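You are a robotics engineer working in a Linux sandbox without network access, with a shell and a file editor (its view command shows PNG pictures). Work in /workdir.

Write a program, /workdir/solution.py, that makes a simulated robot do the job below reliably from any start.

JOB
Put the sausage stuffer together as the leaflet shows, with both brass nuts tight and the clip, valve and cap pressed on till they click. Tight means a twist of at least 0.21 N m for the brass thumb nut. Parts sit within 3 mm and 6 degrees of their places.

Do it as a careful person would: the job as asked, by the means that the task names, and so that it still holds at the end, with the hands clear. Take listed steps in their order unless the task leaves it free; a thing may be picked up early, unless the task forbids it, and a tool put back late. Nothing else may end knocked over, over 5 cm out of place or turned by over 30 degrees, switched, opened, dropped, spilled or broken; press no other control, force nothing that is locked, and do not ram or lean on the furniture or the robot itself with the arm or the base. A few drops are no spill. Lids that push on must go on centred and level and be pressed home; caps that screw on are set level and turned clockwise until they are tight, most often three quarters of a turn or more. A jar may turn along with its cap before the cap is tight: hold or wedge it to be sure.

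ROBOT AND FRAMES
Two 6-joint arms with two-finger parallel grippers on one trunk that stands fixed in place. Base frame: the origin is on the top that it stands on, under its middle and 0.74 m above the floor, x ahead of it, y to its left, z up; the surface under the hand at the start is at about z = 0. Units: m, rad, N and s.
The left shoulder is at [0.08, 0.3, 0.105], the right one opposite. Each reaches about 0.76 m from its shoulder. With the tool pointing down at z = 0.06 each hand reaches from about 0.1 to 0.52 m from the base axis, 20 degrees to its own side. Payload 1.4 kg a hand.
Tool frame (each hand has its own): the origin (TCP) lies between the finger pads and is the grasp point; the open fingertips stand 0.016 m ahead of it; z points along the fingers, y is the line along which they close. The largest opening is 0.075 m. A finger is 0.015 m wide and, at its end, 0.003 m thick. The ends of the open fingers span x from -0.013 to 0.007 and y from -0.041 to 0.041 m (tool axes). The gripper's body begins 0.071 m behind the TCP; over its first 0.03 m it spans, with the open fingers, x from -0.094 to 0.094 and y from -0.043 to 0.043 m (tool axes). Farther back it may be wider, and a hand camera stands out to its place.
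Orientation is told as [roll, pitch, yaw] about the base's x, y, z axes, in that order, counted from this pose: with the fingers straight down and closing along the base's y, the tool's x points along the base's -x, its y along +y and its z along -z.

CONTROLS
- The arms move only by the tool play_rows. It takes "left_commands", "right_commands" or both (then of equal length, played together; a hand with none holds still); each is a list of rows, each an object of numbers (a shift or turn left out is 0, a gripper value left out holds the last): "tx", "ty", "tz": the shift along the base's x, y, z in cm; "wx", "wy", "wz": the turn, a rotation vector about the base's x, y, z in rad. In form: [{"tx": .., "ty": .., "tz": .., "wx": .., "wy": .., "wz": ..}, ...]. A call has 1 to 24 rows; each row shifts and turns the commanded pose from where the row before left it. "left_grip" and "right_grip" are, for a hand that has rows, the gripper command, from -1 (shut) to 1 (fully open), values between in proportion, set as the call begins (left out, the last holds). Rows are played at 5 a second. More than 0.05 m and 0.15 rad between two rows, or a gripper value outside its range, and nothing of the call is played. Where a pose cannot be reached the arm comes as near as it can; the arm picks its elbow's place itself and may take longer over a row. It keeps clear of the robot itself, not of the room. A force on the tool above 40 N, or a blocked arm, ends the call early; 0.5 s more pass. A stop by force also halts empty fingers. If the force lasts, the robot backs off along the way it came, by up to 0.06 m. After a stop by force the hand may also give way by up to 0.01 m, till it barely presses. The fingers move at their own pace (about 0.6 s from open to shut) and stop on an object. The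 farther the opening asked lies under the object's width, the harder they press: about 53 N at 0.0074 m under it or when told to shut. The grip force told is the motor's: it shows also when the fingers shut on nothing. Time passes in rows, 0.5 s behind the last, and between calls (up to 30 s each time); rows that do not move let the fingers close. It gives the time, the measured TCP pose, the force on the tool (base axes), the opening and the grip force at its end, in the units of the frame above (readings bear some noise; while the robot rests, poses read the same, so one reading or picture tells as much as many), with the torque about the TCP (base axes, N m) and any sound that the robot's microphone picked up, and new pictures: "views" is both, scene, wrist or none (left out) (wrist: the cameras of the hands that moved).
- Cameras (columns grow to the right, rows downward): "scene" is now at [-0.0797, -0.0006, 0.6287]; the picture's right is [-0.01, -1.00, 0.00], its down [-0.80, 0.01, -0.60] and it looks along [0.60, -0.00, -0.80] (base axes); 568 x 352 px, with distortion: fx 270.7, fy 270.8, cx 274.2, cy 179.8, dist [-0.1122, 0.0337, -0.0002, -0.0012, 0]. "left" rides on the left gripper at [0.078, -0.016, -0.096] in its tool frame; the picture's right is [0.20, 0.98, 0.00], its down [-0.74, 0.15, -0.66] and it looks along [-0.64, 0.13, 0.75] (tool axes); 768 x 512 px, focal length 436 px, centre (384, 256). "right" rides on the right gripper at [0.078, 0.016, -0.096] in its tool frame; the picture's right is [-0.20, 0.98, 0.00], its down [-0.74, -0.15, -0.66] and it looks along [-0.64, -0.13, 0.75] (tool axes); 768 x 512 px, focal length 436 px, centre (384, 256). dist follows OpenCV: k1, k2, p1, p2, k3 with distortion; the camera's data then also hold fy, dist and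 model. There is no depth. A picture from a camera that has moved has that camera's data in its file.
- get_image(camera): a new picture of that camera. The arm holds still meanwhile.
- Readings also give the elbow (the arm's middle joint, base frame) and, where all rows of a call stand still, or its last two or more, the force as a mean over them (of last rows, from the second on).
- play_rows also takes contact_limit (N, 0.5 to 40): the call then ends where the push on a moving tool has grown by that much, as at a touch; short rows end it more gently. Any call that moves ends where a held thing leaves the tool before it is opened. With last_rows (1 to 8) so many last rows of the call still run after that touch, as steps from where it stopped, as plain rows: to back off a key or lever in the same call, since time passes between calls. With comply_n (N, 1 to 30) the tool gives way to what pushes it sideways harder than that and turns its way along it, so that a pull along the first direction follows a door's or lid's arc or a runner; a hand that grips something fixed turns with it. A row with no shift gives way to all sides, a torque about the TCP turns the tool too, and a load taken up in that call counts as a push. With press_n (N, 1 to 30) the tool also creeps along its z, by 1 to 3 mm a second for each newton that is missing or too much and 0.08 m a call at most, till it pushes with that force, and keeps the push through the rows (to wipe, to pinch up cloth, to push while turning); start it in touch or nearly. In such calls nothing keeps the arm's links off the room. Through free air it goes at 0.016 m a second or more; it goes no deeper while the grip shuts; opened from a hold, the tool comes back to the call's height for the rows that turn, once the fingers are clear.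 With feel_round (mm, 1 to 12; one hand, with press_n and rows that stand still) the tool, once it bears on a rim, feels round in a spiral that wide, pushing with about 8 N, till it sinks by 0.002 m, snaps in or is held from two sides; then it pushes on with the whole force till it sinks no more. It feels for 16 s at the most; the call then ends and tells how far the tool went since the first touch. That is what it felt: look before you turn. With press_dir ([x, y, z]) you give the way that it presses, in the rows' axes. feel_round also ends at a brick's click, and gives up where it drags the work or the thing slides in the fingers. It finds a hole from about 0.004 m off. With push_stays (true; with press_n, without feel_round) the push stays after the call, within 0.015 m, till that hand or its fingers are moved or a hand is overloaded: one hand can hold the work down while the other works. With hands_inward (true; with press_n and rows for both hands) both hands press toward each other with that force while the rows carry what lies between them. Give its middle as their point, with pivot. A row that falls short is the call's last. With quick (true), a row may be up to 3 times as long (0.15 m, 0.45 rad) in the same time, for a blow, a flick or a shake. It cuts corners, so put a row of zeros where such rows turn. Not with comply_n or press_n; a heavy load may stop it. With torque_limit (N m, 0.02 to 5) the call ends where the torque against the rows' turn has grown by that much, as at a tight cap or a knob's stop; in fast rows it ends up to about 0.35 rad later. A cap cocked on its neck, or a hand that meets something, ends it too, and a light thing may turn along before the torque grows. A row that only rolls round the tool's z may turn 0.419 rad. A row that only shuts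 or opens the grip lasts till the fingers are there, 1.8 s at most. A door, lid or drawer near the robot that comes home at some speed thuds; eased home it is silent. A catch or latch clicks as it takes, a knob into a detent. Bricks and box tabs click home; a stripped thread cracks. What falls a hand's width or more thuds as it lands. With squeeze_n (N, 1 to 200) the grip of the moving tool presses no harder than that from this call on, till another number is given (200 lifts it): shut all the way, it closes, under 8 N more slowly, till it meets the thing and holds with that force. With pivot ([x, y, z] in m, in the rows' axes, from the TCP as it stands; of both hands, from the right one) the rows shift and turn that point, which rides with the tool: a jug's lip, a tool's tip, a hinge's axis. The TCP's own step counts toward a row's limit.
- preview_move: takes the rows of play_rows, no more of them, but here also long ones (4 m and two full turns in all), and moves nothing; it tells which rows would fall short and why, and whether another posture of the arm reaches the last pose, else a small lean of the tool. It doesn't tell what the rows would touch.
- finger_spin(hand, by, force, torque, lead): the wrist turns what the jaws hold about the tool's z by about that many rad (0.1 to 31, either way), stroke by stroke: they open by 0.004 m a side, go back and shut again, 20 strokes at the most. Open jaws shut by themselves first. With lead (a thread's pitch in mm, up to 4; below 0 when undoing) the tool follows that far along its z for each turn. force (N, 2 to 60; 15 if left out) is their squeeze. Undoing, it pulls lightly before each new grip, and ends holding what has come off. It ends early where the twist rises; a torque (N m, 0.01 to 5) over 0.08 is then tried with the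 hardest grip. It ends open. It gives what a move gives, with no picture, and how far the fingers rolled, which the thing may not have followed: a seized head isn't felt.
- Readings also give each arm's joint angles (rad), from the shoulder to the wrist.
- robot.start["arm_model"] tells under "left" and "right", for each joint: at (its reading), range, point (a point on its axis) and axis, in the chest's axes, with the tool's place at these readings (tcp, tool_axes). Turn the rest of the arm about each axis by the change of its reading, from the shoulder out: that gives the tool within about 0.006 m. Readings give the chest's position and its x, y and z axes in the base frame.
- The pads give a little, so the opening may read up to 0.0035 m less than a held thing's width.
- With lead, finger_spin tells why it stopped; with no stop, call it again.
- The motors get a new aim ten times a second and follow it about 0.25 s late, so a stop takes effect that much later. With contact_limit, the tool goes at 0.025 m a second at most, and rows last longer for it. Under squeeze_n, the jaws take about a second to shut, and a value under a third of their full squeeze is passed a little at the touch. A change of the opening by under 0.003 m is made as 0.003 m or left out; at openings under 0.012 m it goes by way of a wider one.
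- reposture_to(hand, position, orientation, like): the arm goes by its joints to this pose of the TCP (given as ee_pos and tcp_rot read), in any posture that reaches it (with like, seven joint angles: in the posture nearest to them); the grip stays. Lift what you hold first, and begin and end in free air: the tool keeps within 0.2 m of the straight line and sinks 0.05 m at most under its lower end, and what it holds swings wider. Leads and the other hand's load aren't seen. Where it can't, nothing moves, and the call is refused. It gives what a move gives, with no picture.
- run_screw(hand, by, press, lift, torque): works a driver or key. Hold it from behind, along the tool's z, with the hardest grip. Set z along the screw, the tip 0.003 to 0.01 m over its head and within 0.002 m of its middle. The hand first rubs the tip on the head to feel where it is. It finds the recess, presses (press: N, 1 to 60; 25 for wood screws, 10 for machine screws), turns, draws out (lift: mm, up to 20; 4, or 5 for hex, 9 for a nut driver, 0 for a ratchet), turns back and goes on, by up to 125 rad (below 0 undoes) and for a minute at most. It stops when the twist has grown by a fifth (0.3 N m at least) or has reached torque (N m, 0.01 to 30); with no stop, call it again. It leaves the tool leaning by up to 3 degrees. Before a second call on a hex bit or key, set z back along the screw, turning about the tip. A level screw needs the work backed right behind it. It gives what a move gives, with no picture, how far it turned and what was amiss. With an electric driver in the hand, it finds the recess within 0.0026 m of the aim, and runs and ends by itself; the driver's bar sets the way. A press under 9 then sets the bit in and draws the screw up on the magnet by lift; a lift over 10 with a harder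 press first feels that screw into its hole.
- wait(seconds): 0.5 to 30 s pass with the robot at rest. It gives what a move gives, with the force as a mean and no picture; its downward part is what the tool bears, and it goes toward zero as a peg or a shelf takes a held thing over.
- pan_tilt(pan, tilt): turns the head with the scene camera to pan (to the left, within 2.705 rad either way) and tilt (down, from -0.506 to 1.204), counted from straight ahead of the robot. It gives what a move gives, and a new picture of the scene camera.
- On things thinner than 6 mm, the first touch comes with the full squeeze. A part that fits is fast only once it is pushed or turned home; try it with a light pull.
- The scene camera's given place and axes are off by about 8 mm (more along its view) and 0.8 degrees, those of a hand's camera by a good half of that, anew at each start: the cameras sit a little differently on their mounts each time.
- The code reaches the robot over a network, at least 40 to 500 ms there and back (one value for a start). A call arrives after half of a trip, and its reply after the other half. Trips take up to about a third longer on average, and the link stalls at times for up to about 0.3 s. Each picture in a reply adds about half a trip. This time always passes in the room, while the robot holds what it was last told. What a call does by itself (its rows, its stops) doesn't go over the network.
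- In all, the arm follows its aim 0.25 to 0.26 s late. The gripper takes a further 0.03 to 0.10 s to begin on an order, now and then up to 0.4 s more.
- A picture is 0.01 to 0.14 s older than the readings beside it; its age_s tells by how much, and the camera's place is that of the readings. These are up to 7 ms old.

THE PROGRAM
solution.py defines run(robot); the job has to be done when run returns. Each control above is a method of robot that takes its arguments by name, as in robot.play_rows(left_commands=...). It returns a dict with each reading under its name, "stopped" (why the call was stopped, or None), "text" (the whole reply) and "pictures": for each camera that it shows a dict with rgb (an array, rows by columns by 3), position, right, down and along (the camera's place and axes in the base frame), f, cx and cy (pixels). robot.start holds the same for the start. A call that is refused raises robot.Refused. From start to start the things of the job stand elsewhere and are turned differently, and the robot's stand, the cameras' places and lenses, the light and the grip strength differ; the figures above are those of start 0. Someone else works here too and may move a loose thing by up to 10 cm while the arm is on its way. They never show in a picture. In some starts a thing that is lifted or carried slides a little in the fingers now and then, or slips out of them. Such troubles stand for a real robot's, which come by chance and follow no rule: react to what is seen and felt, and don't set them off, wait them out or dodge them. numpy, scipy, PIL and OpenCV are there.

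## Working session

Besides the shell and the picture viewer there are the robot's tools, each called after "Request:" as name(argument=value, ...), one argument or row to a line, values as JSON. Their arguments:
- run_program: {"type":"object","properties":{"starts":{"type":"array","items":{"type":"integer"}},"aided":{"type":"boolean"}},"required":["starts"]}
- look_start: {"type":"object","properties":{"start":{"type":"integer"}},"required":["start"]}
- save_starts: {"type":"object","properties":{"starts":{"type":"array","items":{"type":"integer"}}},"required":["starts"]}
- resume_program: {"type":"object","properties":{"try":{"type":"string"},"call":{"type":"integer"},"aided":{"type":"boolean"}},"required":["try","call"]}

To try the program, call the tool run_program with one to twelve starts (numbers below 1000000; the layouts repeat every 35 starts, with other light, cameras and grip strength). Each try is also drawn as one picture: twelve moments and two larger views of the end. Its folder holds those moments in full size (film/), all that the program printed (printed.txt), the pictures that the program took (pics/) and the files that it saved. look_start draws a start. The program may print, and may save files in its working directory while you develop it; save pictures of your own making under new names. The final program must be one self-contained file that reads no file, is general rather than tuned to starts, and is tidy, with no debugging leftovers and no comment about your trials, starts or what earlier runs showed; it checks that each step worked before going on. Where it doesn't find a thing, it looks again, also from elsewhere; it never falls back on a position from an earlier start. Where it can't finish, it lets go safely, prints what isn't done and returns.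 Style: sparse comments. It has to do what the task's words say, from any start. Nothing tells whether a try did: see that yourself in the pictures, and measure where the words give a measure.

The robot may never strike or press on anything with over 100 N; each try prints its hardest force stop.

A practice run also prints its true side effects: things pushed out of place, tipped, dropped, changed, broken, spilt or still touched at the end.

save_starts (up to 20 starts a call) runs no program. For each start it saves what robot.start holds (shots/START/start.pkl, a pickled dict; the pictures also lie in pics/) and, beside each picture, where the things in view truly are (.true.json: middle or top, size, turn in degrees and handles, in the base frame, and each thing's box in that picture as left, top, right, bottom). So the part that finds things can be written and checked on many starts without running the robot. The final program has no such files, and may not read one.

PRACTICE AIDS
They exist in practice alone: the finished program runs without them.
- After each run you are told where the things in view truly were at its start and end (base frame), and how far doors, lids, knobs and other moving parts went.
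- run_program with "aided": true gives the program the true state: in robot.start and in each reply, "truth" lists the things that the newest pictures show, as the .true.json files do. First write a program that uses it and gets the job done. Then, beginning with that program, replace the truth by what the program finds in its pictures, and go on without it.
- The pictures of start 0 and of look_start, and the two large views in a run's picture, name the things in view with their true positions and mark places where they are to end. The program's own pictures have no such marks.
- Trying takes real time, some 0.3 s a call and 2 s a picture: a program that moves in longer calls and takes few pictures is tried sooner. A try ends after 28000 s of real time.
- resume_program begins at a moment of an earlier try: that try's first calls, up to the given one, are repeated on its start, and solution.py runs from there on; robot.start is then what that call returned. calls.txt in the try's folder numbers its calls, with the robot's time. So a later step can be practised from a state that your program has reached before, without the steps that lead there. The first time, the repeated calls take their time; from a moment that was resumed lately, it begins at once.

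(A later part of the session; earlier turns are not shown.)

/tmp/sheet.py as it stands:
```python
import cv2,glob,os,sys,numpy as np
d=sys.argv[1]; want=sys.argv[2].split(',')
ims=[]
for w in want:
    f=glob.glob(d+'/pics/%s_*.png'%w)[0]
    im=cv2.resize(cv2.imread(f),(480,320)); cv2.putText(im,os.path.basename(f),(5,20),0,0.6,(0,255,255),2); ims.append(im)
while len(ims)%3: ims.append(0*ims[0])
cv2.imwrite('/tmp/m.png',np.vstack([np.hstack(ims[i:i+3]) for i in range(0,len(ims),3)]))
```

View /workdir/runs/050_start596/film.png

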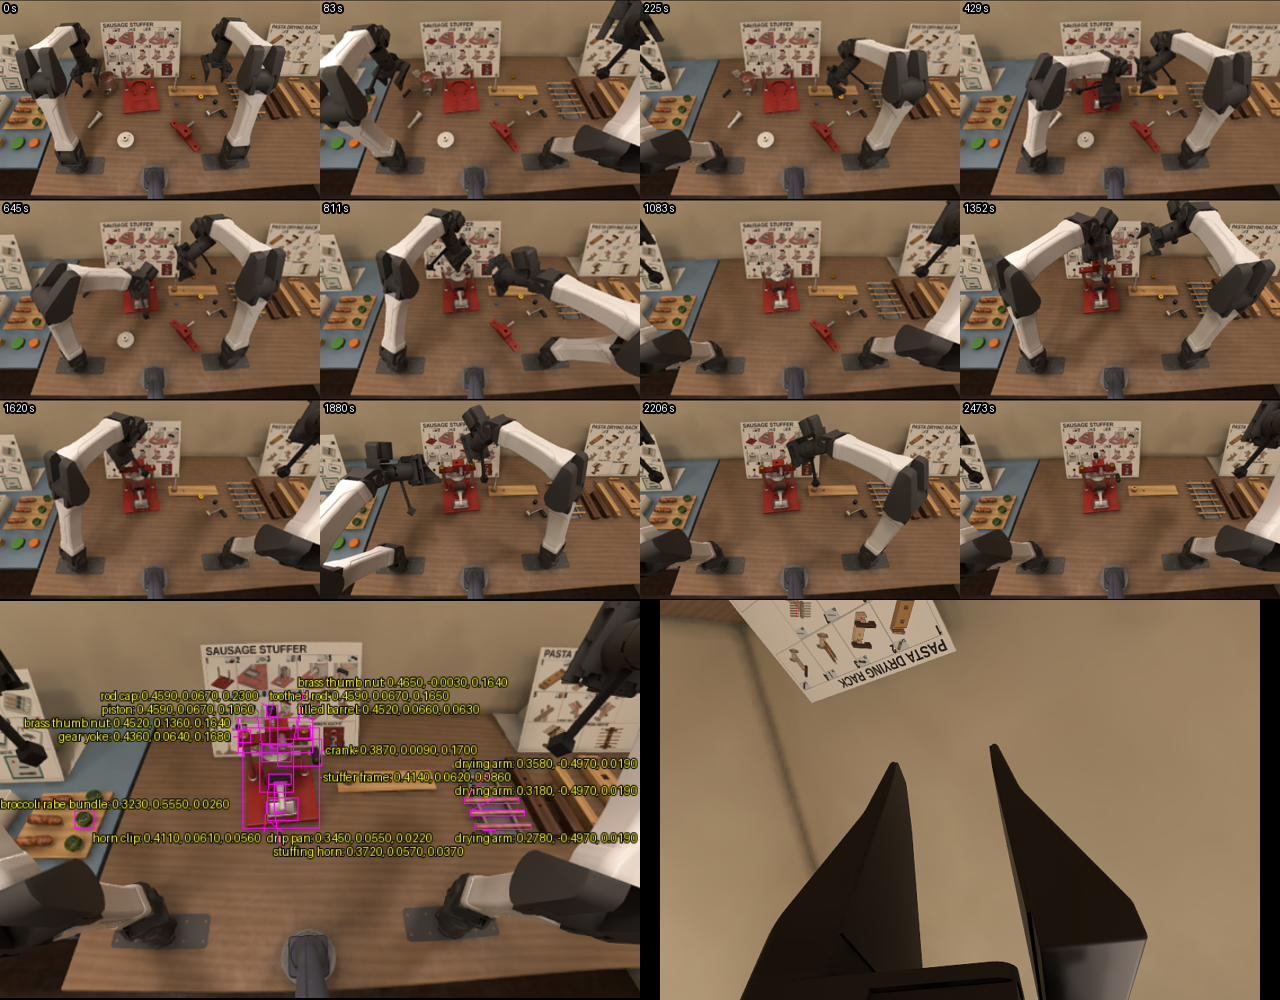

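```bash
cd /workdir; L=$(ls runs/050_start596/pics | grep -E '(left|right).png' | sed 's/_.*//' | sort -n | tail -30 | awk 'NR%5==0' | paste -sd,); echo $L; python3 /tmp/sheet.py runs/050_start596 $L; grep -nE "open\(|pickle|truth|DEV|note\(|import |print\(" solution.py; grep -n "#" solution.py | grep -v -- "-----" | head -30; sed -n 1,14p solution.py
```

```text
1321,1328,1351,1372,1381,1389
2:import collections
3:import functools
4:import itertools
5:import re
7:import cv2
8:import numpy as np
9:from scipy import ndimage
10:from scipy.sparse import csgraph
11:from scipy.spatial import cKDTree
3100:        print(f'Not done, as {trouble}:', ', '.join(step.name for step in steps if not step.body.fitted))
3104:        print(f'The hands could not be cleared, as {trouble}')
254:# Where to pinch a part (mm): the middle, the closing axis, the width, and half the faces' length and height
264:        # Rough and spare sites only serve to take the part to a better place on the table
408:# Cross-sections of a finger: z, back and front x, inner and outer offset from the pad (mm)
680:# Each material's mean and deviation in (red - green, green - blue, brightness), as logarithms relative to the table
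1063:# By how much each joint trails its aim, how much that varies, and how far a load pulls it off (rad)
1590:# The least edge support, colour match and clear surroundings on which a body counts as found
"""Assembles the sausage stuffer: model-based vision, planned grasps and guarded insertions."""
import collections
import functools
import itertools
import re

import cv2
import numpy as np
from scipy import ndimage
from scipy.sparse import csgraph
from scipy.spatial import cKDTree

MM = 1e-3
DEG = np.pi / 180
```

View /tmp/m.png

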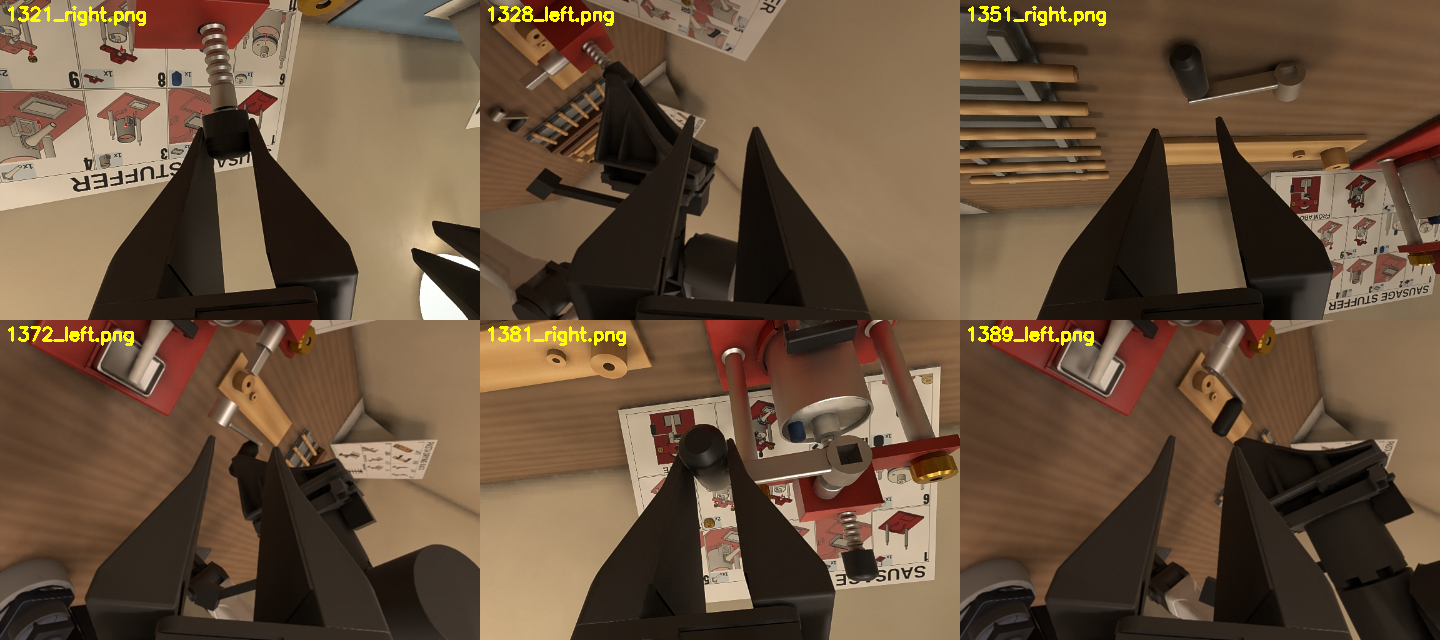

